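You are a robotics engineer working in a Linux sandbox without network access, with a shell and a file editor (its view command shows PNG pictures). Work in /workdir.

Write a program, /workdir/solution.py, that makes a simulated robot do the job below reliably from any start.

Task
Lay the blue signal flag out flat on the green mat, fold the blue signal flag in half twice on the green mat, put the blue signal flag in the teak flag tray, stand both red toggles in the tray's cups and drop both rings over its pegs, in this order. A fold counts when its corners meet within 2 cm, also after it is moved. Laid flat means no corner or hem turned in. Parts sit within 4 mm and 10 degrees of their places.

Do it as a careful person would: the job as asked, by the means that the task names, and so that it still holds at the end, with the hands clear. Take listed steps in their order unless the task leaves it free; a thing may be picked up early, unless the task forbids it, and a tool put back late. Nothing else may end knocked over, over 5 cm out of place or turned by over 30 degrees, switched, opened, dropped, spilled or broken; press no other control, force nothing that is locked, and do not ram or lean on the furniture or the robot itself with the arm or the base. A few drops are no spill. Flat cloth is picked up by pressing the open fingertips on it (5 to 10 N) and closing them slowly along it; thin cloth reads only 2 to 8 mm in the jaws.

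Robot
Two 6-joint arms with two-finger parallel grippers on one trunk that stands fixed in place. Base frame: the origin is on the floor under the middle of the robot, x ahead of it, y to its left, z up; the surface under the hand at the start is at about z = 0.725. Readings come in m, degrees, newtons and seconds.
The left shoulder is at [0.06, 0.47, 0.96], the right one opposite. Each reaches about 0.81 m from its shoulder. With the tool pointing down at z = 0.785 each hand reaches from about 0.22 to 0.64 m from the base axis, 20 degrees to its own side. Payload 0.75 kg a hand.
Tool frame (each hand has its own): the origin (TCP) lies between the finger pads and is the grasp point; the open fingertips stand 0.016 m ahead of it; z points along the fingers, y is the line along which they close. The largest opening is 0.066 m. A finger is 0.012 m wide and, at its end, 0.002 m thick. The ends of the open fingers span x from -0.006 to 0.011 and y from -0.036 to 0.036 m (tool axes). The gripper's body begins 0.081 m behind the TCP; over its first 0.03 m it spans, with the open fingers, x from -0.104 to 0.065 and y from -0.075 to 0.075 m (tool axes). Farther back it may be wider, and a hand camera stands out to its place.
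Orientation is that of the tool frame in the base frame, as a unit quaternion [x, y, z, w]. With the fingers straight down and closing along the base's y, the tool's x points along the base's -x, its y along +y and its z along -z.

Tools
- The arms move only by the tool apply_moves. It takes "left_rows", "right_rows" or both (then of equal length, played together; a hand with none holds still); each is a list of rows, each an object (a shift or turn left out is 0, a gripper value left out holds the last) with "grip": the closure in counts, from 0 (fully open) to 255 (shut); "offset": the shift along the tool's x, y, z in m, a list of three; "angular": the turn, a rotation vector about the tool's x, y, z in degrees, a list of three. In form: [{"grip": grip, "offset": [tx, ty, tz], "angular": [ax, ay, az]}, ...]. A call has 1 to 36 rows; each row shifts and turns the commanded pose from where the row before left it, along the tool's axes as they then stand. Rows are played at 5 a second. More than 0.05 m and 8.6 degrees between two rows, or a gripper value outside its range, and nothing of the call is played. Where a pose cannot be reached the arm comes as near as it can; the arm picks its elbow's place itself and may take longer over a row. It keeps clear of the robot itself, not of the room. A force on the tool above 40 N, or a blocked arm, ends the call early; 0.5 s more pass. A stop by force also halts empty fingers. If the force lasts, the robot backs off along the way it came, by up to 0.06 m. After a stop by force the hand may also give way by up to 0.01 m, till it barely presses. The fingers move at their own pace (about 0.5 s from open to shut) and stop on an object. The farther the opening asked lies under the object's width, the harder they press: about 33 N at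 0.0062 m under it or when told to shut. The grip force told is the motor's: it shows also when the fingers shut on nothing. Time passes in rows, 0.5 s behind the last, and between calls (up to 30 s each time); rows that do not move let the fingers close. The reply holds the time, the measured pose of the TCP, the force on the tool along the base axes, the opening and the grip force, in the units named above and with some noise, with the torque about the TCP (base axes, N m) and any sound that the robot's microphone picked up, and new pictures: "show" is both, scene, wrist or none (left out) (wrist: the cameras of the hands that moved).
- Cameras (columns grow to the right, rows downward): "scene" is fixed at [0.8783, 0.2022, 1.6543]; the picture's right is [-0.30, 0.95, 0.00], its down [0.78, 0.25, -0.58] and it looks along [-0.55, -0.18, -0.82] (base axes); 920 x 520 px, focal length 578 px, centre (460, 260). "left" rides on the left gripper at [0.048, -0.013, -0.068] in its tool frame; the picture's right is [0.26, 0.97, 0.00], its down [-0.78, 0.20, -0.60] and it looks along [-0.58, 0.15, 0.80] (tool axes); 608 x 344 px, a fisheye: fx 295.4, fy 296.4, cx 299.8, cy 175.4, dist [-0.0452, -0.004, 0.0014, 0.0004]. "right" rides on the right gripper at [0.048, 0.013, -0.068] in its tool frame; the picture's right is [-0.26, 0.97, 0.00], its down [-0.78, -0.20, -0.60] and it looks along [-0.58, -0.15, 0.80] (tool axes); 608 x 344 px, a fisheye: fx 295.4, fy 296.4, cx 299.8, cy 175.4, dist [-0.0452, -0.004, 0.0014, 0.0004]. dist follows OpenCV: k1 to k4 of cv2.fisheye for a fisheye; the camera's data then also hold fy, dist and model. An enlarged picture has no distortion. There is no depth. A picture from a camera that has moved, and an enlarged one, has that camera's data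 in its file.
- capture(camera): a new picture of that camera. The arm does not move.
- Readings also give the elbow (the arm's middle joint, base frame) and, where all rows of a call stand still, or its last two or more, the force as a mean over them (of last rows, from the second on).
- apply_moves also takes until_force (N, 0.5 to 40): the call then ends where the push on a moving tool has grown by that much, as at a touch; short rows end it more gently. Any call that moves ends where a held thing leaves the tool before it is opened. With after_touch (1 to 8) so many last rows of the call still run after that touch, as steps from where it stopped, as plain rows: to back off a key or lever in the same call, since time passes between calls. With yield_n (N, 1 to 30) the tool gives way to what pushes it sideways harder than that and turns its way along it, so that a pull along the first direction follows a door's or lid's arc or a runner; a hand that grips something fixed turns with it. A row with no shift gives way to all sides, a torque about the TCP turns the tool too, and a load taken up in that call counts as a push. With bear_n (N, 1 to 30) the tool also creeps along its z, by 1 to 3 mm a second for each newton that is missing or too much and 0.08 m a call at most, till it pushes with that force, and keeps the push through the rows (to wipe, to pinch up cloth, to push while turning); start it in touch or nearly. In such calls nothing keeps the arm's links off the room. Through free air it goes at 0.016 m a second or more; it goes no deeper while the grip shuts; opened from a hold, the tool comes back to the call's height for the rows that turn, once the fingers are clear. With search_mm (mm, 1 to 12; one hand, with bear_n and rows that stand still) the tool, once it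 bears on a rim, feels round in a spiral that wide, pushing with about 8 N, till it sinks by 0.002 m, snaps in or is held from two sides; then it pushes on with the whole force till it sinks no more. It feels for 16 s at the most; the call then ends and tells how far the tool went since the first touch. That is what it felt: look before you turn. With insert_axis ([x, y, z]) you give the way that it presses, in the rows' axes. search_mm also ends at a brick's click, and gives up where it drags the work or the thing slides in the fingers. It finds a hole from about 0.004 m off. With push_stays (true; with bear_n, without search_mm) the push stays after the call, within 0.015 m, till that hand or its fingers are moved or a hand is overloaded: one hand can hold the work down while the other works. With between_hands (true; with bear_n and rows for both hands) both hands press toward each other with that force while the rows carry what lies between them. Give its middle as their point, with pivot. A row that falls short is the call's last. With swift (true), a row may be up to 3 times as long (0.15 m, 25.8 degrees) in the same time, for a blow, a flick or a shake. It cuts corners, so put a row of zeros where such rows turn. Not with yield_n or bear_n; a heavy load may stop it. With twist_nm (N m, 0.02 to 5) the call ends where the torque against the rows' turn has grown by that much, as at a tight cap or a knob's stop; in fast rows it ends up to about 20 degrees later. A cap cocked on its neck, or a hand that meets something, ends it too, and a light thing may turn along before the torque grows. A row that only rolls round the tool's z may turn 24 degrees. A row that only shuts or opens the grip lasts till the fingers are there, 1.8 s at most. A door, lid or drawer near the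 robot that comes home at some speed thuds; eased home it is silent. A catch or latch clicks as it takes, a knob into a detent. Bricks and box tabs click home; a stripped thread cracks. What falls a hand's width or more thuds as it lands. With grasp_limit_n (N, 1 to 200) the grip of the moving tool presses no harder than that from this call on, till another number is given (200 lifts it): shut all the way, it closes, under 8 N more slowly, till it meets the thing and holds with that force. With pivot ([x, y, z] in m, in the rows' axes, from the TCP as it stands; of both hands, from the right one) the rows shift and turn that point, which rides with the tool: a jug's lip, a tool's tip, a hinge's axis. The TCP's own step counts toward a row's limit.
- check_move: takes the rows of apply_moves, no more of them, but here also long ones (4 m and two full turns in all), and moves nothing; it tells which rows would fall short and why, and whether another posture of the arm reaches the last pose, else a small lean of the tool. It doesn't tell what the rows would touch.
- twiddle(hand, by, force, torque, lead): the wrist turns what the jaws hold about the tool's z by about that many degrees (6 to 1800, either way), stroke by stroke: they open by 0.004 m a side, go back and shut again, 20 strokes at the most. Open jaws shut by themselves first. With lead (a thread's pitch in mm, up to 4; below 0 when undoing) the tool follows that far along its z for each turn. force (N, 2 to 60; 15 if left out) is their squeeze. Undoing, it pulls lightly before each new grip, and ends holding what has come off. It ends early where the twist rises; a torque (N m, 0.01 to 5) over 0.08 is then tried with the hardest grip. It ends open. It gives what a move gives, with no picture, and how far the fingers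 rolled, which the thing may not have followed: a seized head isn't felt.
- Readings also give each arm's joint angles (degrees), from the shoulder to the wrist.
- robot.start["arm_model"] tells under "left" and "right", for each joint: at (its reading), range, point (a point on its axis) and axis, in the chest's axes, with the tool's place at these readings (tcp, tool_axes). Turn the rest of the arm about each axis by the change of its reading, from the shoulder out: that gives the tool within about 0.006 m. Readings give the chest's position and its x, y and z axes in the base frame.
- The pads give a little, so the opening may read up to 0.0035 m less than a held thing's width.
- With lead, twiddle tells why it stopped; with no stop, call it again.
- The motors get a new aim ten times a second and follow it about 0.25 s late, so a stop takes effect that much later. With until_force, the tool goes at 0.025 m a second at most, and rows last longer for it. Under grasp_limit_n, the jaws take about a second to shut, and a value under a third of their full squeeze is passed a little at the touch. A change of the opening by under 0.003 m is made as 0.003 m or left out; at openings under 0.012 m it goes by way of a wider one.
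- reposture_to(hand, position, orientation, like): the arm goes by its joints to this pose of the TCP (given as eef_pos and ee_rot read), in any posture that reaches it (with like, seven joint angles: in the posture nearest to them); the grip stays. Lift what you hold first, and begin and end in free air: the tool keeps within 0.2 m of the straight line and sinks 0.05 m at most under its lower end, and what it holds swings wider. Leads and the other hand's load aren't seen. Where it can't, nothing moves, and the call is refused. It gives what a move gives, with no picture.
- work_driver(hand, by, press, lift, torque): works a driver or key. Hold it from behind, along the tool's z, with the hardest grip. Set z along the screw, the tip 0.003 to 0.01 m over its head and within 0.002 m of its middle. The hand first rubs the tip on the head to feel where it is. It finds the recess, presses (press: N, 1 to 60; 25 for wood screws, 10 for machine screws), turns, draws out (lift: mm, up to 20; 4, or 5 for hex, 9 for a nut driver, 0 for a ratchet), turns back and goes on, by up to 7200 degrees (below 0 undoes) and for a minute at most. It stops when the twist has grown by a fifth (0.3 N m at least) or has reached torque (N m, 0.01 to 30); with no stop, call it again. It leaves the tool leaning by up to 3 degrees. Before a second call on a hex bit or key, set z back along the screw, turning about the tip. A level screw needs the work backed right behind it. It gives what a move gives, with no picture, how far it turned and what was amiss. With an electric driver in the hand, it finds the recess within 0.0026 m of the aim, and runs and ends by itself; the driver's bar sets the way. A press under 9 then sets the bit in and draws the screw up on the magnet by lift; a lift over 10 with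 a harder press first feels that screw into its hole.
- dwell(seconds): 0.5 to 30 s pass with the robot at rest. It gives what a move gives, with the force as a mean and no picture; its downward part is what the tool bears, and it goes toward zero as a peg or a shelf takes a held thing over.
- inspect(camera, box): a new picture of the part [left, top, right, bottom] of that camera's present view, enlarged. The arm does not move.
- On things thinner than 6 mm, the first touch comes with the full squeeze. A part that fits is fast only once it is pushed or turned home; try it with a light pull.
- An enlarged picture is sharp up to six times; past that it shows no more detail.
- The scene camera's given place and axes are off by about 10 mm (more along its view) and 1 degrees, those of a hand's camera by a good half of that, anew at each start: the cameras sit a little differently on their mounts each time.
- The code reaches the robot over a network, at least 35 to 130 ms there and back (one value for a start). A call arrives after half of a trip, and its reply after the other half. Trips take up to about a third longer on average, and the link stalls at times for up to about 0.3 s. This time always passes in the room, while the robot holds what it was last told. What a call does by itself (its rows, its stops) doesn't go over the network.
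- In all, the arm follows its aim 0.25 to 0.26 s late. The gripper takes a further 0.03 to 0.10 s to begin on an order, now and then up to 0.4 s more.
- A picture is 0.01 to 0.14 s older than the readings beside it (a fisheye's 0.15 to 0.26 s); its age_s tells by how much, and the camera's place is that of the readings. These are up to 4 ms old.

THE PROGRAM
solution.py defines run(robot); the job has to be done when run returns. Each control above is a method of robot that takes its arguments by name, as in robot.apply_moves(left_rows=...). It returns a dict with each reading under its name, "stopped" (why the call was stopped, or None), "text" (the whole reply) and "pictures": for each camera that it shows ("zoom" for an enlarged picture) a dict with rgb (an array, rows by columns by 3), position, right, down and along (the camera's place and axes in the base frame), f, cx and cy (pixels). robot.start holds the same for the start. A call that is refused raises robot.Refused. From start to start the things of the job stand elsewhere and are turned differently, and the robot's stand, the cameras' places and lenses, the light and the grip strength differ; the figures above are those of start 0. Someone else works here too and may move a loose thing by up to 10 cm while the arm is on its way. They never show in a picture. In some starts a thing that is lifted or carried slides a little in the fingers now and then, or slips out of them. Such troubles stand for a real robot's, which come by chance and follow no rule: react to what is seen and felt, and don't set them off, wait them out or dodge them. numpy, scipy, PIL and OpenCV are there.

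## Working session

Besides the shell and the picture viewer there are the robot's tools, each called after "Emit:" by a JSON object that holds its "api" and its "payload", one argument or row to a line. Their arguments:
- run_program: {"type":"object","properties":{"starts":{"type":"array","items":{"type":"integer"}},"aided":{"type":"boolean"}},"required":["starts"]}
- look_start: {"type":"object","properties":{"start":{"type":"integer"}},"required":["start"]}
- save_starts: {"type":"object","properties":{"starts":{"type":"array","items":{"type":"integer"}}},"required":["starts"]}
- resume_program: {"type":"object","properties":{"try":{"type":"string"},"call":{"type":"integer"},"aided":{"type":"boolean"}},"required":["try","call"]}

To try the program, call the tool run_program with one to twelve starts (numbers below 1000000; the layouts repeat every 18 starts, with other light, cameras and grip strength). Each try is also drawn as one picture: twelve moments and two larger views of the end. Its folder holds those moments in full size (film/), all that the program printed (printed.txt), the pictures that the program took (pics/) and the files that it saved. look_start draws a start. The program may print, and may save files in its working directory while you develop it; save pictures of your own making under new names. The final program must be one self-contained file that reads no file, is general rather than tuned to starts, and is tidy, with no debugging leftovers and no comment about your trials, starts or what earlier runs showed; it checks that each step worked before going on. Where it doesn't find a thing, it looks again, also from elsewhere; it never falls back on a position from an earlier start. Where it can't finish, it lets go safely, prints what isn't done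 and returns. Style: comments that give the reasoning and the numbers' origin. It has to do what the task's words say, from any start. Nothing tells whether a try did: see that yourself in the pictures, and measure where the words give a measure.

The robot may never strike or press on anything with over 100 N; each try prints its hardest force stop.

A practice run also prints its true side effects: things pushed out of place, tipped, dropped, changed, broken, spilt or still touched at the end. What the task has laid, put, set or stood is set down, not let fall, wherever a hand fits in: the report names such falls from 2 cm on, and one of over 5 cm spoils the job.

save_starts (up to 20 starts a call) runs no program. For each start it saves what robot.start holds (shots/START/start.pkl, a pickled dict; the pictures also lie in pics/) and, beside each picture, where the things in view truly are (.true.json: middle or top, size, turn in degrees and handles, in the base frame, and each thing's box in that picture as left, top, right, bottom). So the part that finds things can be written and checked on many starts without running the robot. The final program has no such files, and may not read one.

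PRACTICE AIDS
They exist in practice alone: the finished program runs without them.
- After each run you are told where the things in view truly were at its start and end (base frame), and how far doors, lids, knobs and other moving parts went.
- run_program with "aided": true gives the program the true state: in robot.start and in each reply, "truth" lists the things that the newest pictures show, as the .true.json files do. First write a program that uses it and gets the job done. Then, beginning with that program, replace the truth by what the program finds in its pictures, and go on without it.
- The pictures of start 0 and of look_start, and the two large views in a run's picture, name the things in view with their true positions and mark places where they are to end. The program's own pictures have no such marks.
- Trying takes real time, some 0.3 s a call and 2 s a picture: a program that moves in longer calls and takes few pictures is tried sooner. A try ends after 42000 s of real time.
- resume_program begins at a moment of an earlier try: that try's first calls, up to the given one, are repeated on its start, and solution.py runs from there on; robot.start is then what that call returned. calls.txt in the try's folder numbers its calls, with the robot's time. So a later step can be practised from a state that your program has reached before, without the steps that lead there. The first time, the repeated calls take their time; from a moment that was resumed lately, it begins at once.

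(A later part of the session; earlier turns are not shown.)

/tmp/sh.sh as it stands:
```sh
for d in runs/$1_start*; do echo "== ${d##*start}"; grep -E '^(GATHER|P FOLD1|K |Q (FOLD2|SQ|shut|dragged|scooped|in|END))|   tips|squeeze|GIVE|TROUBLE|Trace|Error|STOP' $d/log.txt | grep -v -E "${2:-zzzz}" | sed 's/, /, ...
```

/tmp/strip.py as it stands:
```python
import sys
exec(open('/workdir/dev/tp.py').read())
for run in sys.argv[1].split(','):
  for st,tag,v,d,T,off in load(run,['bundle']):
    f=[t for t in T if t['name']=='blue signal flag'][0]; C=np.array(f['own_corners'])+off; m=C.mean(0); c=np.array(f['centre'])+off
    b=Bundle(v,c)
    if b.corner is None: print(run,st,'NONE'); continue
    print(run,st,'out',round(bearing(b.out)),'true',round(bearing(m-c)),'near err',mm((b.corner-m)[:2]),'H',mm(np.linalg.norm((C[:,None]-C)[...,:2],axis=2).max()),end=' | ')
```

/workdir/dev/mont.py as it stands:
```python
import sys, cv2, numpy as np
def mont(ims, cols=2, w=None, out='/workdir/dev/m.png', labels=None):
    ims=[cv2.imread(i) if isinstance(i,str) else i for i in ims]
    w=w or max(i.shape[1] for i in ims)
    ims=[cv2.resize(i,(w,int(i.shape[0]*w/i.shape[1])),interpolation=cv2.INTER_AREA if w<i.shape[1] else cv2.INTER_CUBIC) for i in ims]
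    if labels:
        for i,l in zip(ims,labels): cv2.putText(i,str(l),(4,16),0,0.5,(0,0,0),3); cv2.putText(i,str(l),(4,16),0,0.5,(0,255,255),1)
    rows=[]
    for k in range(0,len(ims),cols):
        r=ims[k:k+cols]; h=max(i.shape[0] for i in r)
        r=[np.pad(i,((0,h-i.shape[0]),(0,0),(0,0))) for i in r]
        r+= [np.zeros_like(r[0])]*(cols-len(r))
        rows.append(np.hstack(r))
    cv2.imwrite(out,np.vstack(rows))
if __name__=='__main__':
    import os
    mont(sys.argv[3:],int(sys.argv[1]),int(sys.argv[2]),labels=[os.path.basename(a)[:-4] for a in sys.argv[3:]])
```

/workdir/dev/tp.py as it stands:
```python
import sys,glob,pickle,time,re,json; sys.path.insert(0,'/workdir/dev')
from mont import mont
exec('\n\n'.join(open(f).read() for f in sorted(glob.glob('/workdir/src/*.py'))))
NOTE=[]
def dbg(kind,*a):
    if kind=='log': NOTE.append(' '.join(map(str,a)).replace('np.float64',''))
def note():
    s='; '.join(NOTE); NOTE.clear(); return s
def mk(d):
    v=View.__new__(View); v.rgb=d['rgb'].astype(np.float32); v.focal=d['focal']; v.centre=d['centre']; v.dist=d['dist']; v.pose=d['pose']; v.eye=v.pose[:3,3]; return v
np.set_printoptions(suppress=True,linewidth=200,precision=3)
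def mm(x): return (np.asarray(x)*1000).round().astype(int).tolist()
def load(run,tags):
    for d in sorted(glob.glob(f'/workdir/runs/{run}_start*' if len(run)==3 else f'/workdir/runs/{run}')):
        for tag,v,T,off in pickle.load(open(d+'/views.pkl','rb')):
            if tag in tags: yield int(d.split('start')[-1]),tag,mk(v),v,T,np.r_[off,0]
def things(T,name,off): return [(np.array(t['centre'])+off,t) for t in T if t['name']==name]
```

Emit:
{"api": "run_program", "payload": {
  "starts": [252,253,254,255,256,257,258,259,260,261,262,263],
  "aided": true
}}

```text
start 252: the program ran to its end; ended at 129 s after 91 calls; force stops 0; side effects: none; picture: runs/061_start252/film.png
truly, at the start (base frame, m): blue signal flag middle [0.416, 0.02, 0.732], its own corners [[0.277, 0.141, 0.725], [0.268, -0.113, 0.736], [0.568, -0.105, 0.725], [0.572, 0.09, 0.727]], 63% lying open; green mat top [0.415, 0.005, 0.725], turned -90.0 degrees; teak flag tray inside top [0.408, -0.359, 0.731], turned -66.0 degrees; teak flag tray middle [0.385, -0.369, 0.741], turned -66.0 degrees; flag toggle middle [0.268, 0.445, 0.747], turned 27.0 degrees; halyard ring middle [0.282, 0.4, 0.735], turned -65.0 degrees; flag toggle middle [0.329, 0.341, 0.756], turned -42.0 degrees; halyard ring middle [0.374, 0.336, 0.737], turned -177.0 degrees; toggle board middle [0.314, 0.325, 0.733], turned -98.0 degrees
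truly, at the end (base frame, m): blue signal flag middle [0.365, -0.076, 0.731], its own corners [[0.428, -0.003, 0.728], [0.426, 0.003, 0.728], [0.435, 0.005, 0.725], [0.428, -0.006, 0.727]], 22% lying open; green mat top [0.415, 0.005, 0.725], turned -90.0 degrees; teak flag tray inside top [0.432, -0.45, 0.731], turned -67.0 degrees; teak flag tray middle [0.409, -0.46, 0.741], turned -67.0 degrees; flag toggle middle [0.268, 0.445, 0.747], turned 27.0 degrees; halyard ring middle [0.282, 0.4, 0.735], turned -65.0 degrees; flag toggle middle [0.329, 0.341, 0.756], turned -42.0 degrees; halyard ring middle [0.374, 0.336, 0.737], turned -177.0 degrees; toggle board middle [0.314, 0.325, 0.733], turned -98.0 degrees

start 253: the program ran to its end; ended at 144 s after 106 calls; force stops 0; side effects: none; picture: runs/061_start253/film.png
truly, at the start (base frame, m): blue signal flag middle [0.466, -0.03, 0.732], its own corners [[0.327, 0.091, 0.725], [0.318, -0.163, 0.736], [0.618, -0.155, 0.725], [0.622, 0.04, 0.727]], 63% lying open; green mat top [0.465, -0.045, 0.725], turned -90.0 degrees; teak flag tray inside top [0.512, -0.373, 0.731], turned -96.0 degrees; teak flag tray middle [0.487, -0.371, 0.741], turned -96.0 degrees; flag toggle middle [0.302, 0.32, 0.734], turned 84.0 degrees; halyard ring middle [0.382, 0.382, 0.728], turned -20.0 degrees; flag toggle middle [0.498, 0.3, 0.734], turned -92.0 degrees; halyard ring middle [0.351, 0.215, 0.737], turned 100.0 degrees; toggle board middle [0.394, 0.277, 0.733], turned -94.0 degrees
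truly, at the end (base frame, m): blue signal flag middle [0.403, -0.071, 0.733], its own corners [[0.478, -0.005, 0.73], [0.474, -0.006, 0.729], [0.476, -0.012, 0.725], [0.477, -0.008, 0.729]], 21% lying open; green mat top [0.465, -0.045, 0.725], turned -90.0 degrees; teak flag tray inside top [0.512, -0.446, 0.731], turned -96.0 degrees; teak flag tray middle [0.487, -0.443, 0.741], turned -96.0 degrees; flag toggle middle [0.302, 0.32, 0.734], turned 84.0 degrees; halyard ring middle [0.382, 0.382, 0.728], turned -20.0 degrees; flag toggle middle [0.498, 0.3, 0.734], turned -92.0 degrees; halyard ring middle [0.351, 0.215, 0.737], turned 100.0 degrees; toggle board middle [0.394, 0.277, 0.733], turned -94.0 degrees

start 254: the program ran to its end; ended at 138 s after 93 calls; force stops 0; side effects: none; picture: runs/061_start254/film.png
truly, at the start (base frame, m): blue signal flag middle [0.416, 0.07, 0.732], its own corners [[0.277, 0.191, 0.725], [0.268, -0.063, 0.736], [0.568, -0.055, 0.725], [0.572, 0.14, 0.727]], 63% lying open; green mat top [0.415, 0.055, 0.725], turned -90.0 degrees; teak flag tray inside top [0.47, -0.278, 0.731], turned -106.0 degrees; teak flag tray middle [0.446, -0.271, 0.741], turned -106.0 degrees; flag toggle middle [0.272, 0.475, 0.747], turned -56.0 degrees; halyard ring middle [0.261, 0.421, 0.728], turned -168.0 degrees; flag toggle middle [0.381, 0.326, 0.756], turned -105.0 degrees; halyard ring middle [0.289, 0.363, 0.737], turned -153.0 degrees; toggle board middle [0.35, 0.385, 0.733], turned -90.0 degrees
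truly, at the end (base frame, m): blue signal flag middle [0.371, 0.023, 0.733], its own corners [[0.441, 0.093, 0.731], [0.428, 0.105, 0.733], [0.437, 0.101, 0.726], [0.428, 0.093, 0.738]], 20% lying open; green mat top [0.415, 0.055, 0.725], turned -90.0 degrees; teak flag tray inside top [0.471, -0.418, 0.731], turned -106.0 degrees; teak flag tray middle [0.447, -0.412, 0.741], turned -106.0 degrees; flag toggle middle [0.272, 0.475, 0.747], turned -56.0 degrees; flag toggle middle [0.381, 0.326, 0.756], turned -105.0 degrees; toggle board middle [0.35, 0.385, 0.733], turned -90.0 degrees

start 255: the program ran to its end; ended at 135 s after 106 calls; force stops 0; side effects: none; picture: runs/061_start255/film.png
truly, at the start (base frame, m): blue signal flag middle [0.416, -0.03, 0.732], its own corners [[0.277, 0.091, 0.725], [0.268, -0.163, 0.736], [0.568, -0.155, 0.725], [0.572, 0.04, 0.727]], 63% lying open; green mat top [0.415, -0.045, 0.725], turned -90.0 degrees; teak flag tray inside top [0.394, -0.436, 0.731], turned -101.0 degrees; teak flag tray middle [0.369, -0.431, 0.741], turned -101.0 degrees; flag toggle middle [0.297, 0.31, 0.734], turned -86.0 degrees; halyard ring middle [0.353, 0.386, 0.728], turned -95.0 degrees; flag toggle middle [0.429, 0.309, 0.756], turned 125.0 degrees; halyard ring middle [0.327, 0.241, 0.737], turned 90.0 degrees; toggle board middle [0.389, 0.27, 0.733], turned -91.0 degrees
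truly, at the end (base frame, m): blue signal flag middle [0.404, -0.067, 0.735], its own corners [[0.464, 0.002, 0.728], [0.46, -0.003, 0.726], [0.475, 0.001, 0.728], [0.46, 0.006, 0.734]], 19% lying open; green mat top [0.415, -0.045, 0.725], turned -90.0 degrees; teak flag tray inside top [0.435, -0.465, 0.731], turned -100.0 degrees; teak flag tray middle [0.41, -0.46, 0.741], turned -100.0 degrees; flag toggle middle [0.297, 0.31, 0.734], turned -86.0 degrees; halyard ring middle [0.353, 0.386, 0.728], turned -95.0 degrees; flag toggle middle [0.429, 0.309, 0.756], turned 125.0 degrees; halyard ring middle [0.327, 0.241, 0.737], turned 90.0 degrees; toggle board middle [0.389, 0.27, 0.733], turned -91.0 degrees

start 256: the program ran to its end; ended at 128 s after 94 calls; force stops 0; side effects: none; picture: runs/061_start256/film.png
truly, at the start (base frame, m): blue signal flag middle [0.416, -0.03, 0.732], its own corners [[0.277, 0.091, 0.725], [0.268, -0.163, 0.736], [0.568, -0.155, 0.725], [0.572, 0.04, 0.727]], 63% lying open; green mat top [0.415, -0.045, 0.725], turned -90.0 degrees; teak flag tray inside top [0.422, -0.342, 0.731], turned -88.0 degrees; teak flag tray middle [0.397, -0.343, 0.741], turned -88.0 degrees; flag toggle middle [0.364, 0.338, 0.756], turned -177.0 degrees; halyard ring middle [0.373, 0.386, 0.728], turned -152.0 degrees; flag toggle middle [0.33, 0.276, 0.756], turned 63.0 degrees; halyard ring middle [0.31, 0.213, 0.737], turned 137.0 degrees; toggle board middle [0.345, 0.278, 0.733], turned -84.0 degrees
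truly, at the end (base frame, m): blue signal flag middle [0.392, -0.079, 0.735], its own corners [[0.465, -0.015, 0.735], [0.465, -0.015, 0.726], [0.466, -0.023, 0.725], [0.465, -0.014, 0.735]], 19% lying open; green mat top [0.415, -0.045, 0.725], turned -90.0 degrees; teak flag tray inside top [0.421, -0.434, 0.731], turned -88.0 degrees; teak flag tray middle [0.396, -0.435, 0.741], turned -88.0 degrees; flag toggle middle [0.364, 0.338, 0.756], turned -177.0 degrees; halyard ring middle [0.373, 0.386, 0.728], turned -152.0 degrees; flag toggle middle [0.33, 0.276, 0.756], turned 63.0 degrees; halyard ring middle [0.31, 0.213, 0.737], turned 137.0 degrees; toggle board middle [0.345, 0.278, 0.733], turned -84.0 degrees

start 257: the program ran to its end; ended at 128 s after 92 calls; force stops 0; side effects: none; picture: runs/061_start257/film.png
truly, at the start (base frame, m): blue signal flag middle [0.416, -0.03, 0.732], its own corners [[0.277, 0.091, 0.725], [0.268, -0.163, 0.736], [0.568, -0.155, 0.725], [0.572, 0.04, 0.727]], 63% lying open; green mat top [0.415, -0.045, 0.725], turned -90.0 degrees; teak flag tray inside top [0.41, -0.312, 0.731], turned -85.0 degrees; teak flag tray middle [0.385, -0.314, 0.741], turned -85.0 degrees; flag toggle middle [0.276, 0.396, 0.747], turned 141.0 degrees; halyard ring middle [0.334, 0.378, 0.728], turned -102.0 degrees; flag toggle middle [0.368, 0.281, 0.756], turned 175.0 degrees; halyard ring middle [0.416, 0.356, 0.734], turned -18.0 degrees; toggle board middle [0.35, 0.285, 0.733], turned -90.0 degrees
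truly, at the end (base frame, m): blue signal flag middle [0.378, -0.081, 0.733], its own corners [[0.428, 0.006, 0.735], [0.433, 0.001, 0.725], [0.488, -0.044, 0.726], [0.429, -0.007, 0.725]], 23% lying open; green mat top [0.415, -0.045, 0.725], turned -90.0 degrees; teak flag tray inside top [0.413, -0.434, 0.731], turned -85.0 degrees; teak flag tray middle [0.388, -0.436, 0.741], turned -85.0 degrees; flag toggle middle [0.276, 0.396, 0.747], turned 141.0 degrees; halyard ring middle [0.334, 0.378, 0.728], turned -102.0 degrees; flag toggle middle [0.368, 0.281, 0.756], turned 175.0 degrees; halyard ring middle [0.416, 0.356, 0.734], turned -18.0 degrees; toggle board middle [0.35, 0.285, 0.733], turned -90.0 degrees

start 258: the program ran to its end; ended at 137 s after 101 calls; force stops 0; side effects: none; picture: runs/061_start258/film.png
truly, at the start (base frame, m): blue signal flag middle [0.416, -0.03, 0.732], its own corners [[0.277, 0.091, 0.725], [0.268, -0.163, 0.736], [0.568, -0.155, 0.725], [0.572, 0.04, 0.727]], 63% lying open; green mat top [0.415, -0.045, 0.725], turned -90.0 degrees; teak flag tray inside top [0.438, -0.355, 0.731], turned -107.0 degrees; teak flag tray middle [0.414, -0.348, 0.741], turned -107.0 degrees; flag toggle middle [0.255, 0.336, 0.734], turned 96.0 degrees; halyard ring middle [0.384, 0.367, 0.728], turned 154.0 degrees; flag toggle middle [0.446, 0.286, 0.734], turned 96.0 degrees; halyard ring middle [0.39, 0.223, 0.737], turned 133.0 degrees; toggle board middle [0.35, 0.285, 0.733], turned -90.0 degrees
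truly, at the end (base frame, m): blue signal flag middle [0.377, -0.087, 0.732], its own corners [[0.454, -0.021, 0.727], [0.45, -0.017, 0.73], [0.449, -0.016, 0.728], [0.451, -0.04, 0.739]], 21% lying open; green mat top [0.415, -0.045, 0.725], turned -90.0 degrees; teak flag tray inside top [0.438, -0.476, 0.731], turned -107.0 degrees; teak flag tray middle [0.414, -0.468, 0.741], turned -107.0 degrees; flag toggle middle [0.255, 0.336, 0.734], turned 96.0 degrees; halyard ring middle [0.384, 0.367, 0.728], turned 154.0 degrees; flag toggle middle [0.446, 0.286, 0.734], turned 96.0 degrees; halyard ring middle [0.39, 0.223, 0.737], turned 133.0 degrees; toggle board middle [0.35, 0.285, 0.733], turned -90.0 degrees

start 259: the program ran to its end; ended at 135 s after 93 calls; force stops 0; side effects: none; picture: runs/061_start259/film.png
truly, at the start (base frame, m): blue signal flag middle [0.416, 0.07, 0.733], its own corners [[0.277, 0.192, 0.725], [0.267, -0.061, 0.735], [0.565, -0.05, 0.743], [0.572, 0.14, 0.727]], 62% lying open; green mat top [0.415, 0.055, 0.725], turned -90.0 degrees; teak flag tray inside top [0.468, -0.207, 0.731], turned -70.0 degrees; teak flag tray middle [0.445, -0.216, 0.741], turned -70.0 degrees; flag toggle middle [0.323, 0.516, 0.747], turned -12.0 degrees; halyard ring middle [0.268, 0.481, 0.728], turned -68.0 degrees; flag toggle middle [0.355, 0.326, 0.756], turned 142.0 degrees; halyard ring middle [0.403, 0.383, 0.737], turned -159.0 degrees; toggle board middle [0.352, 0.358, 0.733], turned -88.0 degrees
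truly, at the end (base frame, m): blue signal flag middle [0.38, 0.028, 0.732], its own corners [[0.447, 0.099, 0.725], [0.436, 0.108, 0.726], [0.441, 0.111, 0.726], [0.444, 0.099, 0.726]], 21% lying open; green mat top [0.415, 0.055, 0.725], turned -90.0 degrees; teak flag tray inside top [0.471, -0.365, 0.731], turned -71.0 degrees; teak flag tray middle [0.448, -0.373, 0.741], turned -71.0 degrees; flag toggle middle [0.323, 0.516, 0.747], turned -12.0 degrees; halyard ring middle [0.268, 0.481, 0.728], turned -68.0 degrees; flag toggle middle [0.355, 0.326, 0.756], turned 142.0 degrees; halyard ring middle [0.403, 0.383, 0.737], turned -159.0 degrees; toggle board middle [0.352, 0.358, 0.733], turned -88.0 degrees

start 260: the program ran to its end; ended at 138 s after 108 calls; force stops 0; side effects: none; picture: runs/061_start260/film.png
truly, at the start (base frame, m): blue signal flag middle [0.416, -0.03, 0.732], its own corners [[0.277, 0.091, 0.725], [0.268, -0.163, 0.736], [0.568, -0.155, 0.725], [0.572, 0.04, 0.727]], 63% lying open; green mat top [0.415, -0.045, 0.725], turned -90.0 degrees; teak flag tray inside top [0.459, -0.347, 0.731], turned -100.0 degrees; teak flag tray middle [0.434, -0.343, 0.741], turned -100.0 degrees; flag toggle middle [0.34, 0.346, 0.756], turned -167.0 degrees; halyard ring middle [0.254, 0.368, 0.728], turned -29.0 degrees; flag toggle middle [0.36, 0.224, 0.756], turned -50.0 degrees; halyard ring middle [0.286, 0.218, 0.735], turned -90.0 degrees; toggle board middle [0.35, 0.285, 0.733], turned -90.0 degrees
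truly, at the end (base frame, m): blue signal flag middle [0.404, -0.053, 0.733], its own corners [[0.469, 0.023, 0.727], [0.462, 0.02, 0.727], [0.471, 0.01, 0.726], [0.458, 0.021, 0.729]], 20% lying open; green mat top [0.415, -0.045, 0.725], turned -90.0 degrees; teak flag tray inside top [0.456, -0.46, 0.731], turned -100.0 degrees; teak flag tray middle [0.431, -0.456, 0.741], turned -100.0 degrees; flag toggle middle [0.34, 0.346, 0.756], turned -167.0 degrees; halyard ring middle [0.254, 0.368, 0.728], turned -29.0 degrees; flag toggle middle [0.36, 0.224, 0.756], turned -50.0 degrees; halyard ring middle [0.286, 0.218, 0.735], turned -90.0 degrees; toggle board middle [0.35, 0.285, 0.733], turned -90.0 degrees

start 261: the program ran to its end; ended at 131 s after 95 calls; force stops 0; side effects: none; picture: runs/061_start261/film.png
truly, at the start (base frame, m): blue signal flag middle [0.416, 0.07, 0.732], its own corners [[0.277, 0.191, 0.725], [0.268, -0.063, 0.736], [0.568, -0.055, 0.725], [0.572, 0.14, 0.727]], 63% lying open; green mat top [0.415, 0.055, 0.725], turned -90.0 degrees; teak flag tray inside top [0.438, -0.302, 0.731], turned -63.0 degrees; teak flag tray middle [0.416, -0.314, 0.741], turned -63.0 degrees; flag toggle middle [0.254, 0.485, 0.747], turned -100.0 degrees; halyard ring middle [0.353, 0.441, 0.737], turned 67.0 degrees; flag toggle middle [0.252, 0.315, 0.734], turned 90.0 degrees; halyard ring middle [0.341, 0.323, 0.737], turned -137.0 degrees; toggle board middle [0.343, 0.381, 0.733], turned -84.0 degrees
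truly, at the end (base frame, m): blue signal flag middle [0.403, 0.041, 0.733], its own corners [[0.462, 0.112, 0.733], [0.457, 0.117, 0.727], [0.469, 0.102, 0.727], [0.458, 0.112, 0.728]], 19% lying open; green mat top [0.415, 0.055, 0.725], turned -90.0 degrees; teak flag tray inside top [0.442, -0.389, 0.731], turned -64.0 degrees; teak flag tray middle [0.419, -0.4, 0.741], turned -64.0 degrees; flag toggle middle [0.254, 0.485, 0.747], turned -100.0 degrees; halyard ring middle [0.353, 0.441, 0.737], turned 67.0 degrees; flag toggle middle [0.252, 0.315, 0.734], turned 90.0 degrees; halyard ring middle [0.341, 0.323, 0.737], turned -137.0 degrees; toggle board middle [0.343, 0.381, 0.733], turned -84.0 degrees

start 262: the program ran to its end; ended at 143 s after 105 calls; force stops 0; side effects: none; picture: runs/061_start262/film.png
truly, at the start (base frame, m): blue signal flag middle [0.416, -0.03, 0.732], its own corners [[0.277, 0.091, 0.725], [0.268, -0.163, 0.736], [0.568, -0.155, 0.725], [0.572, 0.04, 0.727]], 63% lying open; green mat top [0.415, -0.045, 0.725], turned -90.0 degrees; teak flag tray inside top [0.389, -0.426, 0.731], turned -88.0 degrees; teak flag tray middle [0.364, -0.427, 0.741], turned -88.0 degrees; flag toggle middle [0.379, 0.378, 0.747], turned 138.0 degrees; halyard ring middle [0.304, 0.405, 0.728], turned 136.0 degrees; flag toggle middle [0.424, 0.211, 0.756], turned 82.0 degrees; halyard ring middle [0.333, 0.211, 0.744], turned -73.0 degrees; toggle board middle [0.354, 0.251, 0.733], turned -73.0 degrees
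truly, at the end (base frame, m): blue signal flag middle [0.389, -0.097, 0.733], its own corners [[0.46, -0.038, 0.728], [0.459, -0.028, 0.73], [0.462, -0.036, 0.725], [0.454, -0.034, 0.732]], 18% lying open; green mat top [0.415, -0.045, 0.725], turned -90.0 degrees; teak flag tray inside top [0.417, -0.437, 0.731], turned -89.0 degrees; teak flag tray middle [0.392, -0.438, 0.741], turned -89.0 degrees; flag toggle middle [0.379, 0.378, 0.747], turned 138.0 degrees; halyard ring middle [0.304, 0.405, 0.728], turned 136.0 degrees; flag toggle middle [0.424, 0.211, 0.756], turned 82.0 degrees; halyard ring middle [0.333, 0.211, 0.744], turned -73.0 degrees; toggle board middle [0.354, 0.251, 0.733], turned -73.0 degrees

start 263: the program ran to its end; ended at 132 s after 92 calls; force stops 0; side effects: none; picture: runs/061_start263/film.png
truly, at the start (base frame, m): blue signal flag middle [0.416, 0.07, 0.732], its own corners [[0.277, 0.191, 0.725], [0.268, -0.063, 0.736], [0.568, -0.055, 0.725], [0.572, 0.14, 0.727]], 63% lying open; green mat top [0.415, 0.055, 0.725], turned -90.0 degrees; teak flag tray inside top [0.442, -0.31, 0.731], turned -82.0 degrees; teak flag tray middle [0.417, -0.313, 0.741], turned -82.0 degrees; flag toggle middle [0.313, 0.499, 0.747], turned -75.0 degrees; halyard ring middle [0.26, 0.478, 0.728], turned -14.0 degrees; flag toggle middle [0.401, 0.323, 0.756], turned 74.0 degrees; halyard ring middle [0.28, 0.316, 0.734], turned 148.0 degrees; toggle board middle [0.351, 0.381, 0.733], turned -91.0 degrees
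truly, at the end (base frame, m): blue signal flag middle [0.378, 0.036, 0.733], its own corners [[0.446, 0.109, 0.734], [0.432, 0.102, 0.726], [0.439, 0.104, 0.725], [0.438, 0.108, 0.725]], 18% lying open; green mat top [0.415, 0.055, 0.725], turned -90.0 degrees; teak flag tray inside top [0.446, -0.369, 0.731], turned -82.0 degrees; teak flag tray middle [0.421, -0.373, 0.741], turned -82.0 degrees; flag toggle middle [0.313, 0.499, 0.747], turned -75.0 degrees; halyard ring middle [0.26, 0.478, 0.728], turned -14.0 degrees; flag toggle middle [0.401, 0.323, 0.756], turned 74.0 degrees; halyard ring middle [0.28, 0.316, 0.734], turned 148.0 degrees; toggle board middle [0.351, 0.381, 0.733], turned -91.0 degrees
```

```bash
cd /workdir; sed -i 's/P FOLD1|K /GATHER|P FOLD1|K /' /tmp/sh.sh; bash /tmp/sh.sh 061 'STOP|Q END' | sed 's/ off 0.0//'
```

```text
== 252
GATHER [0.02]
P FOLD1   t63 L  [-6,8] [3,15] R [-1,0] [0,1] at [442,171] [445,-209] 0.45 0.743
K r t78 w 43.9 true -4.1 C [[55,177,3],[60,-182,0],[61,-182,1],[59,169,15]]
K r t85 w 65.5 true -8.5 C [[56,174,3],[64,-187,0],[66,-188,1],[60,166,15]]
K r t96 w 2.1 true -7.1 C [[54,143,3],[69,-154,0],[70,-155,1],[56,136,15]]
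Q FOLD2   t103 MAX 25 H 25 at [425,-6] [[-1,-7,5],[-7,12,9],[7,6,0],[1,-12,12]]
   tips W [[-2,-7],[3,-11]] B [[-6,13],[4,4]] spread 26
   squeeze r 32 out 51 sq 21 lean 10 [[6,-3],[7,17],[17,5],[6,-8]]
Q SQ      t126 MAX 13 H 13 at [435,2] [[-1,-3,3],[-3,3,3],[6,5,0],[-1,-6,2]]
   tips W [[-5,-6]] B [[3,4]] spread 13
== 253
GATHER [0.02]
P FOLD1   t61 L  [-3,10] [2,12] R [9,-5] [0,0] at [449,164] [455,-214] 0.49 0.745
K r t77 w 44.5 true -2.3 C [[59,180,3],[62,-178,0],[54,-183,0],[60,172,12]]
K r t84 w 65.0 true -4.5 C [[56,180,3],[62,-181,0],[53,-187,0],[56,171,12]]
K r t95 w 2.1 true -8.8 C [[66,142,3],[57,-149,0],[49,-155,0],[65,128,17]]
Q FOLD2   t102 MAX 20 H 19 at [455,-23] [[7,2,10],[-7,8,10],[-5,-1,6],[4,-8,16]]
   tips W [[10,2],[9,-8]] B [[-6,8]] spread 22
   squeeze r 32 out 35 sq 34 lean 10 [[13,-4],[5,9],[2,1],[5,-10]]
Q SQ      t124 MAX 24 H 24 at [464,-13] [[11,-4,12],[-11,6,12],[-7,3,4],[6,-4,13]]
   tips W [[10,-5]] B [[-9,7]] spread 22
   squeeze r 28 out 35 sq 58 lean 10 [[10,-16],[6,8],[6,3],[7,-11]]
Q SQ      t140 MAX 9 H 7 at [474,-6] [[2,3,5],[-2,2,4],[0,-4,0],[1,0,4]]
   tips W [[0,0]] B [] spread 0
== 254
GATHER [0.035]
P FOLD1   t62 L  [5,5] [3,13] R [1,1] [0,1] at [455,215] [442,-163] 0.46 0.741
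K l t81 w 30.2 true -8.0 C [[67,164,3],[60,-177,0],[58,-177,1],[60,160,12]]
K l t88 w 64.6 true -7.6 C [[70,165,3],[62,-178,0],[60,-178,1],[63,161,12]]
K l t108 w 1.9 true -12.9 C [[81,119,10],[61,-145,0],[60,-144,1],[72,118,17]]
Q FOLD2   t115 MAX 22 H 21 at [431,83] [[7,-6,4],[-6,11,8],[1,5,1],[-2,-9,13]]
   tips W [[6,-7]] B [[-8,9],[1,5]] spread 21
   squeeze l 27 out 44 sq 42 lean 10 [[10,-11],[11,11],[13,2],[1,-7]]
Q SQ      t135 MAX 18 H 18 at [434,99] [[8,-5,6],[-6,7,8],[4,3,1],[-6,-5,13]]
   tips W [[6,-6]] B [[3,4]] spread 10
== 255
GATHER [0.035]
P FOLD1   t57 L  [-10,10] [3,13] R [-2,0] [0,1] at [440,161] [445,-219] 0.45 0.748
K r t73 w 29.0 true -6.1 C [[55,167,3],[55,-174,0],[58,-174,1],[63,157,12]]
K r t80 w 65.5 true -7.4 C [[55,167,3],[55,-177,0],[58,-178,1],[62,157,12]]
K r t90 w 2.1 true -4.5 C [[56,125,7],[72,-131,0],[84,-128,0],[57,116,13]]
Q FOLD2   t96 MAX 39 H 38 at [438,-34] [[-12,9,12],[3,0,8],[20,-12,4],[-10,2,17]]
   tips W [[-9,10],[-5,3]] B [[6,1],[21,-12]] spread 37
   squeeze r 62 out 47 sq 58 lean 10 [[9,10],[10,-8],[9,-28],[4,4]]
Q SQ      t118 MAX 28 H 23 at [440,-11] [[-5,6,9],[-7,-1,4],[16,-3,1],[-3,-3,21]]
   tips W [[-3,7],[2,1]] B [[14,-5]] spread 20
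   squeeze r 26 out 47 sq 54 lean 10 [[6,10],[0,8],[12,-12],[1,4]]
Q SQ      t132 MAX 17 H 16 at [456,2] [[-1,0,3],[-5,-5,1],[10,0,3],[-5,5,9]]
   tips W [[-2,5],[-1,0]] B [[9,-2]] spread 14
== 256
GATHER [0.02]
P FOLD1   t59 L  [6,3] [3,14] R [-6,3] [0,1] at [455,154] [444,-224] 0.47 0.745
K r t74 w 43.8 true -4.6 C [[64,173,3],[54,-182,0],[61,-178,0],[57,170,14]]
K r t82 w 64.9 true -6.6 C [[66,172,3],[57,-186,0],[63,-182,0],[59,169,15]]
K r t92 w 2.2 true 1.7 C [[69,134,6],[75,-138,0],[92,-123,0],[61,132,15]]
Q FOLD2   t104 MAX 46 H 45 at [451,-30] [[0,4,5],[-11,14,5],[18,-21,1],[-8,4,14]]
   tips W [[1,4]] B [[-11,14],[17,-22]] spread 45
   squeeze r 54 out 39 sq 42 lean 10 [[14,5],[12,20],[10,-25],[8,11]]
Q SQ      t125 MAX 13 H 9 at [472,-18] [[0,2,10],[0,2,1],[1,-6,0],[0,3,10]]
   tips W [[3,3]] B [] spread 0
== 257
GATHER [0.02]
P FOLD1   t63 L  [3,10] [3,17] R [2,-2] [0,0] at [445,162] [454,-216] 0.46 0.745
K r t78 w 44.0 true -3.9 C [[59,176,3],[64,-179,0],[61,-180,0],[56,166,18]]
K r t86 w 64.8 true 0.5 C [[56,183,3],[65,-176,0],[62,-179,0],[52,173,18]]
K r t95 w 2.2 true 0.3 C [[60,144,2],[70,-136,0],[73,-134,0],[59,128,18]]
Q FOLD2   t103 MAX 72 H 71 at [441,-21] [[-16,17,7],[-4,12,4],[34,-34,1],[-16,6,14]]
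   tips W [[-16,16],[-13,6]] B [[-5,10]] spread 12
   squeeze r 37 out 53 sq 68 lean 10 [[11,-5],[11,-18],[-18,-71],[1,-9]]
Q SQ      t125 MAX 79 H 78 at [448,-11] [[-17,17,10],[-12,12,0],[43,-33,1],[-16,4,0]]
   tips W [[-16,17]] B [[-14,10]] spread 7
== 258
GATHER [0.035]
P FOLD1   t60 L  [7,9] [3,12] R [10,-4] [0,0] at [453,161] [457,-218] 0.49 0.741
K r t84 w 30.0 true -3.7 C [[63,169,3],[61,-171,0],[52,-175,0],[54,161,12]]
K r t92 w 65.3 true -10.1 C [[62,163,3],[60,-177,0],[51,-182,0],[53,155,12]]
K r t106 w 2.2 true -12.2 C [[79,114,4],[71,-131,0],[63,-139,0],[67,108,12]]
Q FOLD2   t113 MAX 26 H 26 at [440,-26] [[12,-5,5],[-4,6,8],[-9,10,5],[0,-10,13]]
   tips W [[13,-7]] B [[-8,8],[-2,5]] spread 26
   squeeze r 32 out 36 sq 55 lean 10 [[9,-14],[9,5],[10,12],[-1,-7]]
Q SQ      t134 MAX 26 H 24 at [452,-25] [[3,2,2],[-1,6,5],[-2,8,3],[0,-16,14]]
   tips W [[3,-1]] B [[0,5]] spread 6
== 259
GATHER [0.035]
P FOLD1   t63 L  [-3,6] [3,16] R [-5,0] [0,1] at [447,216] [448,-162] 0.48 0.745
K l t81 w 29.2 true -5.9 C [[56,166,3],[58,-173,0],[60,-175,0],[58,160,16]]
K l t89 w 64.8 true -5.5 C [[58,167,3],[59,-174,0],[61,-176,0],[59,161,15]]
K l t101 w 2.2 true -17.7 C [[84,109,9],[69,-137,0],[73,-138,0],[85,96,17]]
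Q FOLD2   t107 MAX 42 H 42 at [428,79] [[14,-12,6],[-19,15,8],[-5,11,2],[10,-15,14]]
   tips W [[13,-11]] B [[-20,16],[-3,12]] spread 43
   squeeze l 49 out 38 sq 51 lean 10 [[8,-24],[9,18],[15,5],[3,-23]]
Q SQ      t132 MAX 14 H 14 at [442,102] [[5,-5,0],[-6,4,1],[-1,7,1],[2,-5,1]]
   tips W [[6,-4]] B [[0,7]] spread 12
== 260
GATHER [0.02]
P FOLD1   t63 L  [5,6] [3,11] R [1,1] [0,1] at [459,156] [449,-222] 0.47 0.741
K r t77 w 44.9 true -6.9 C [[70,171,3],[57,-182,0],[55,-181,1],[63,165,12]]
K r t84 w 64.5 true -6.4 C [[74,172,3],[60,-182,0],[58,-181,1],[66,166,12]]
K r t93 w 2.1 true 1.8 C [[64,144,3],[73,-141,0],[77,-132,0],[56,138,12]]
Q FOLD2   t100 MAX 31 H 31 at [445,-19] [[4,6,5],[-9,9,4],[10,-16,1],[-5,2,12]]
   tips W [[7,5]] B [[10,-16]] spread 21
   squeeze r 43 out 41 sq 32 lean 10 [[16,5],[6,14],[9,-16],[6,6]]
Q SQ      t120 MAX 35 H 22 at [451,0] [[0,-1,26],[-5,8,13],[13,-5,1],[-7,-3,30]]
   tips W [[11,7]] B [[-2,12],[12,-6]] spread 23
   squeeze r 29 out 41 sq 37 lean 12 [[3,1],[4,12],[10,-10],[-5,4]]
Q SQ      t135 MAX 17 H 17 at [468,18] [[4,5,2],[-3,2,2],[6,-8,1],[-7,3,4]]
   tips W [[3,2]] B [] spread 0
== 261
GATHER [0.02]
P FOLD1   t65 L  [0,9] [3,16] R [-5,2] [0,0] at [456,216] [445,-162] 0.47 0.741
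K l t81 w 43.3 true -6.8 C [[65,173,2],[54,-184,0],[58,-182,0],[65,164,16]]
K l t89 w 65.0 true -9.1 C [[66,173,3],[52,-187,0],[56,-185,0],[66,164,16]]
K l t98 w 3.2 true -2.2 C [[73,136,3],[79,-140,0],[88,-131,0],[71,125,19]]
Q FOLD2   t105 MAX 46 H 46 at [447,87] [[-5,6,6],[-8,16,6],[21,-20,1],[-7,-1,14]]
   tips W [[-4,6]] B [[-7,15],[22,-18]] spread 44
   squeeze l 60 out 44 sq 52 lean 10 [[11,8],[17,17],[7,-28],[4,5]]
Q SQ      t128 MAX 19 H 19 at [463,112] [[1,1,8],[-4,6,2],[8,-9,2],[-3,1,3]]
   tips W [[0,-1]] B [[9,-8]] spread 11
== 262
GATHER [0.035]
P FOLD1   t67 L  [1,6] [3,12] R [-3,3] [0,1] at [449,157] [445,-222] 0.43 0.745
K r t92 w 29.5 true -5.0 C [[62,166,3],[61,-174,0],[64,-172,1],[59,161,13]]
K r t98 w 65.2 true -7.1 C [[62,166,3],[61,-179,0],[62,-177,1],[59,160,13]]
K r t111 w 2.1 true -9.8 C [[73,120,4],[64,-139,0],[70,-134,0],[70,113,13]]
Q FOLD2   t118 MAX 19 H 15 at [456,-47] [[1,-2,6],[-1,8,9],[8,-3,2],[-7,-2,13]]
   tips W [[1,-2]] B [[0,9],[6,-4]] spread 14
   squeeze r 31 out 34 sq 55 lean 10 [[8,-10],[14,-3],[10,-17],[2,-4]]
Q SQ      t140 MAX 11 H 10 at [461,-33] [[1,-4,3],[0,6,5],[3,-2,0],[-5,0,7]]
   tips W [[0,-4]] B [[0,6],[0,-3]] spread 10
== 263
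GATHER [0.035]
P FOLD1   t57 L  [2,8] [2,16] R [-1,1] [0,0] at [455,217] [451,-162] 0.45 0.745
K l t73 w 29.1 true -7.0 C [[59,166,2],[59,-177,0],[60,-176,0],[57,158,17]]
K l t80 w 65.5 true -2.2 C [[59,173,2],[57,-172,0],[58,-172,0],[57,164,17]]
K l t90 w 2.6 true 0.9 C [[60,142,3],[63,-136,0],[64,-135,0],[58,132,18]]
Q FOLD2   t106 MAX 31 H 30 at [429,83] [[2,14,5],[-6,-4,1],[7,-16,0],[-2,5,14]]
   tips W [[2,15]] B [[8,-12]] spread 28
   squeeze l 48 out 47 sq 34 lean 10 [[19,6],[2,-4],[6,-21],[10,1]]
Q SQ      t129 MAX 18 H 16 at [443,102] [[7,3,9],[-7,-4,1],[0,-2,0],[-1,2,0]]
   tips W [[-2,3]] B [] spread 0
```

```bash
cd /workdir; python3 dev/mont.py 3 600 runs/061_start257/s*bundle* runs/061_start257/s*tips*  runs/061_start258/s*bundle* $(ls runs/061_start258/s*tips* | sed -n '2p;4p') runs/061_start256/s*bundle*; python3 /tmp/strip.py 061
```

```text
061 252 out 51 true 52 near err [-3, -4] H 25 | 061 253 out 34 true 41 near err [3, -6] H 19 | 061 254 out 44 true 48 near err [2, -8] H 21 | 061 255 out 47 true 42 near err [-12, 13] H 38 | 061 256 out 39 true 39 near err [-3, 9] H 45 | 061 257 out 53 true 43 near err [-20, 30] H 71 | 061 258 out 36 true 42 near err [6, -6] H 26 | 061 259 out 38 true 48 near err [9, -14] H 42 | 061 260 out 41 true 44 near err [4, 8] H 31 | 061 261 out 43 true 40 near err [-7, 9] H 46 | 061 262 out 35 true 35 near err [-2, 10] H 15 | 061 263 out 47 true 47 near err [-1, 10] H 30 | 
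```

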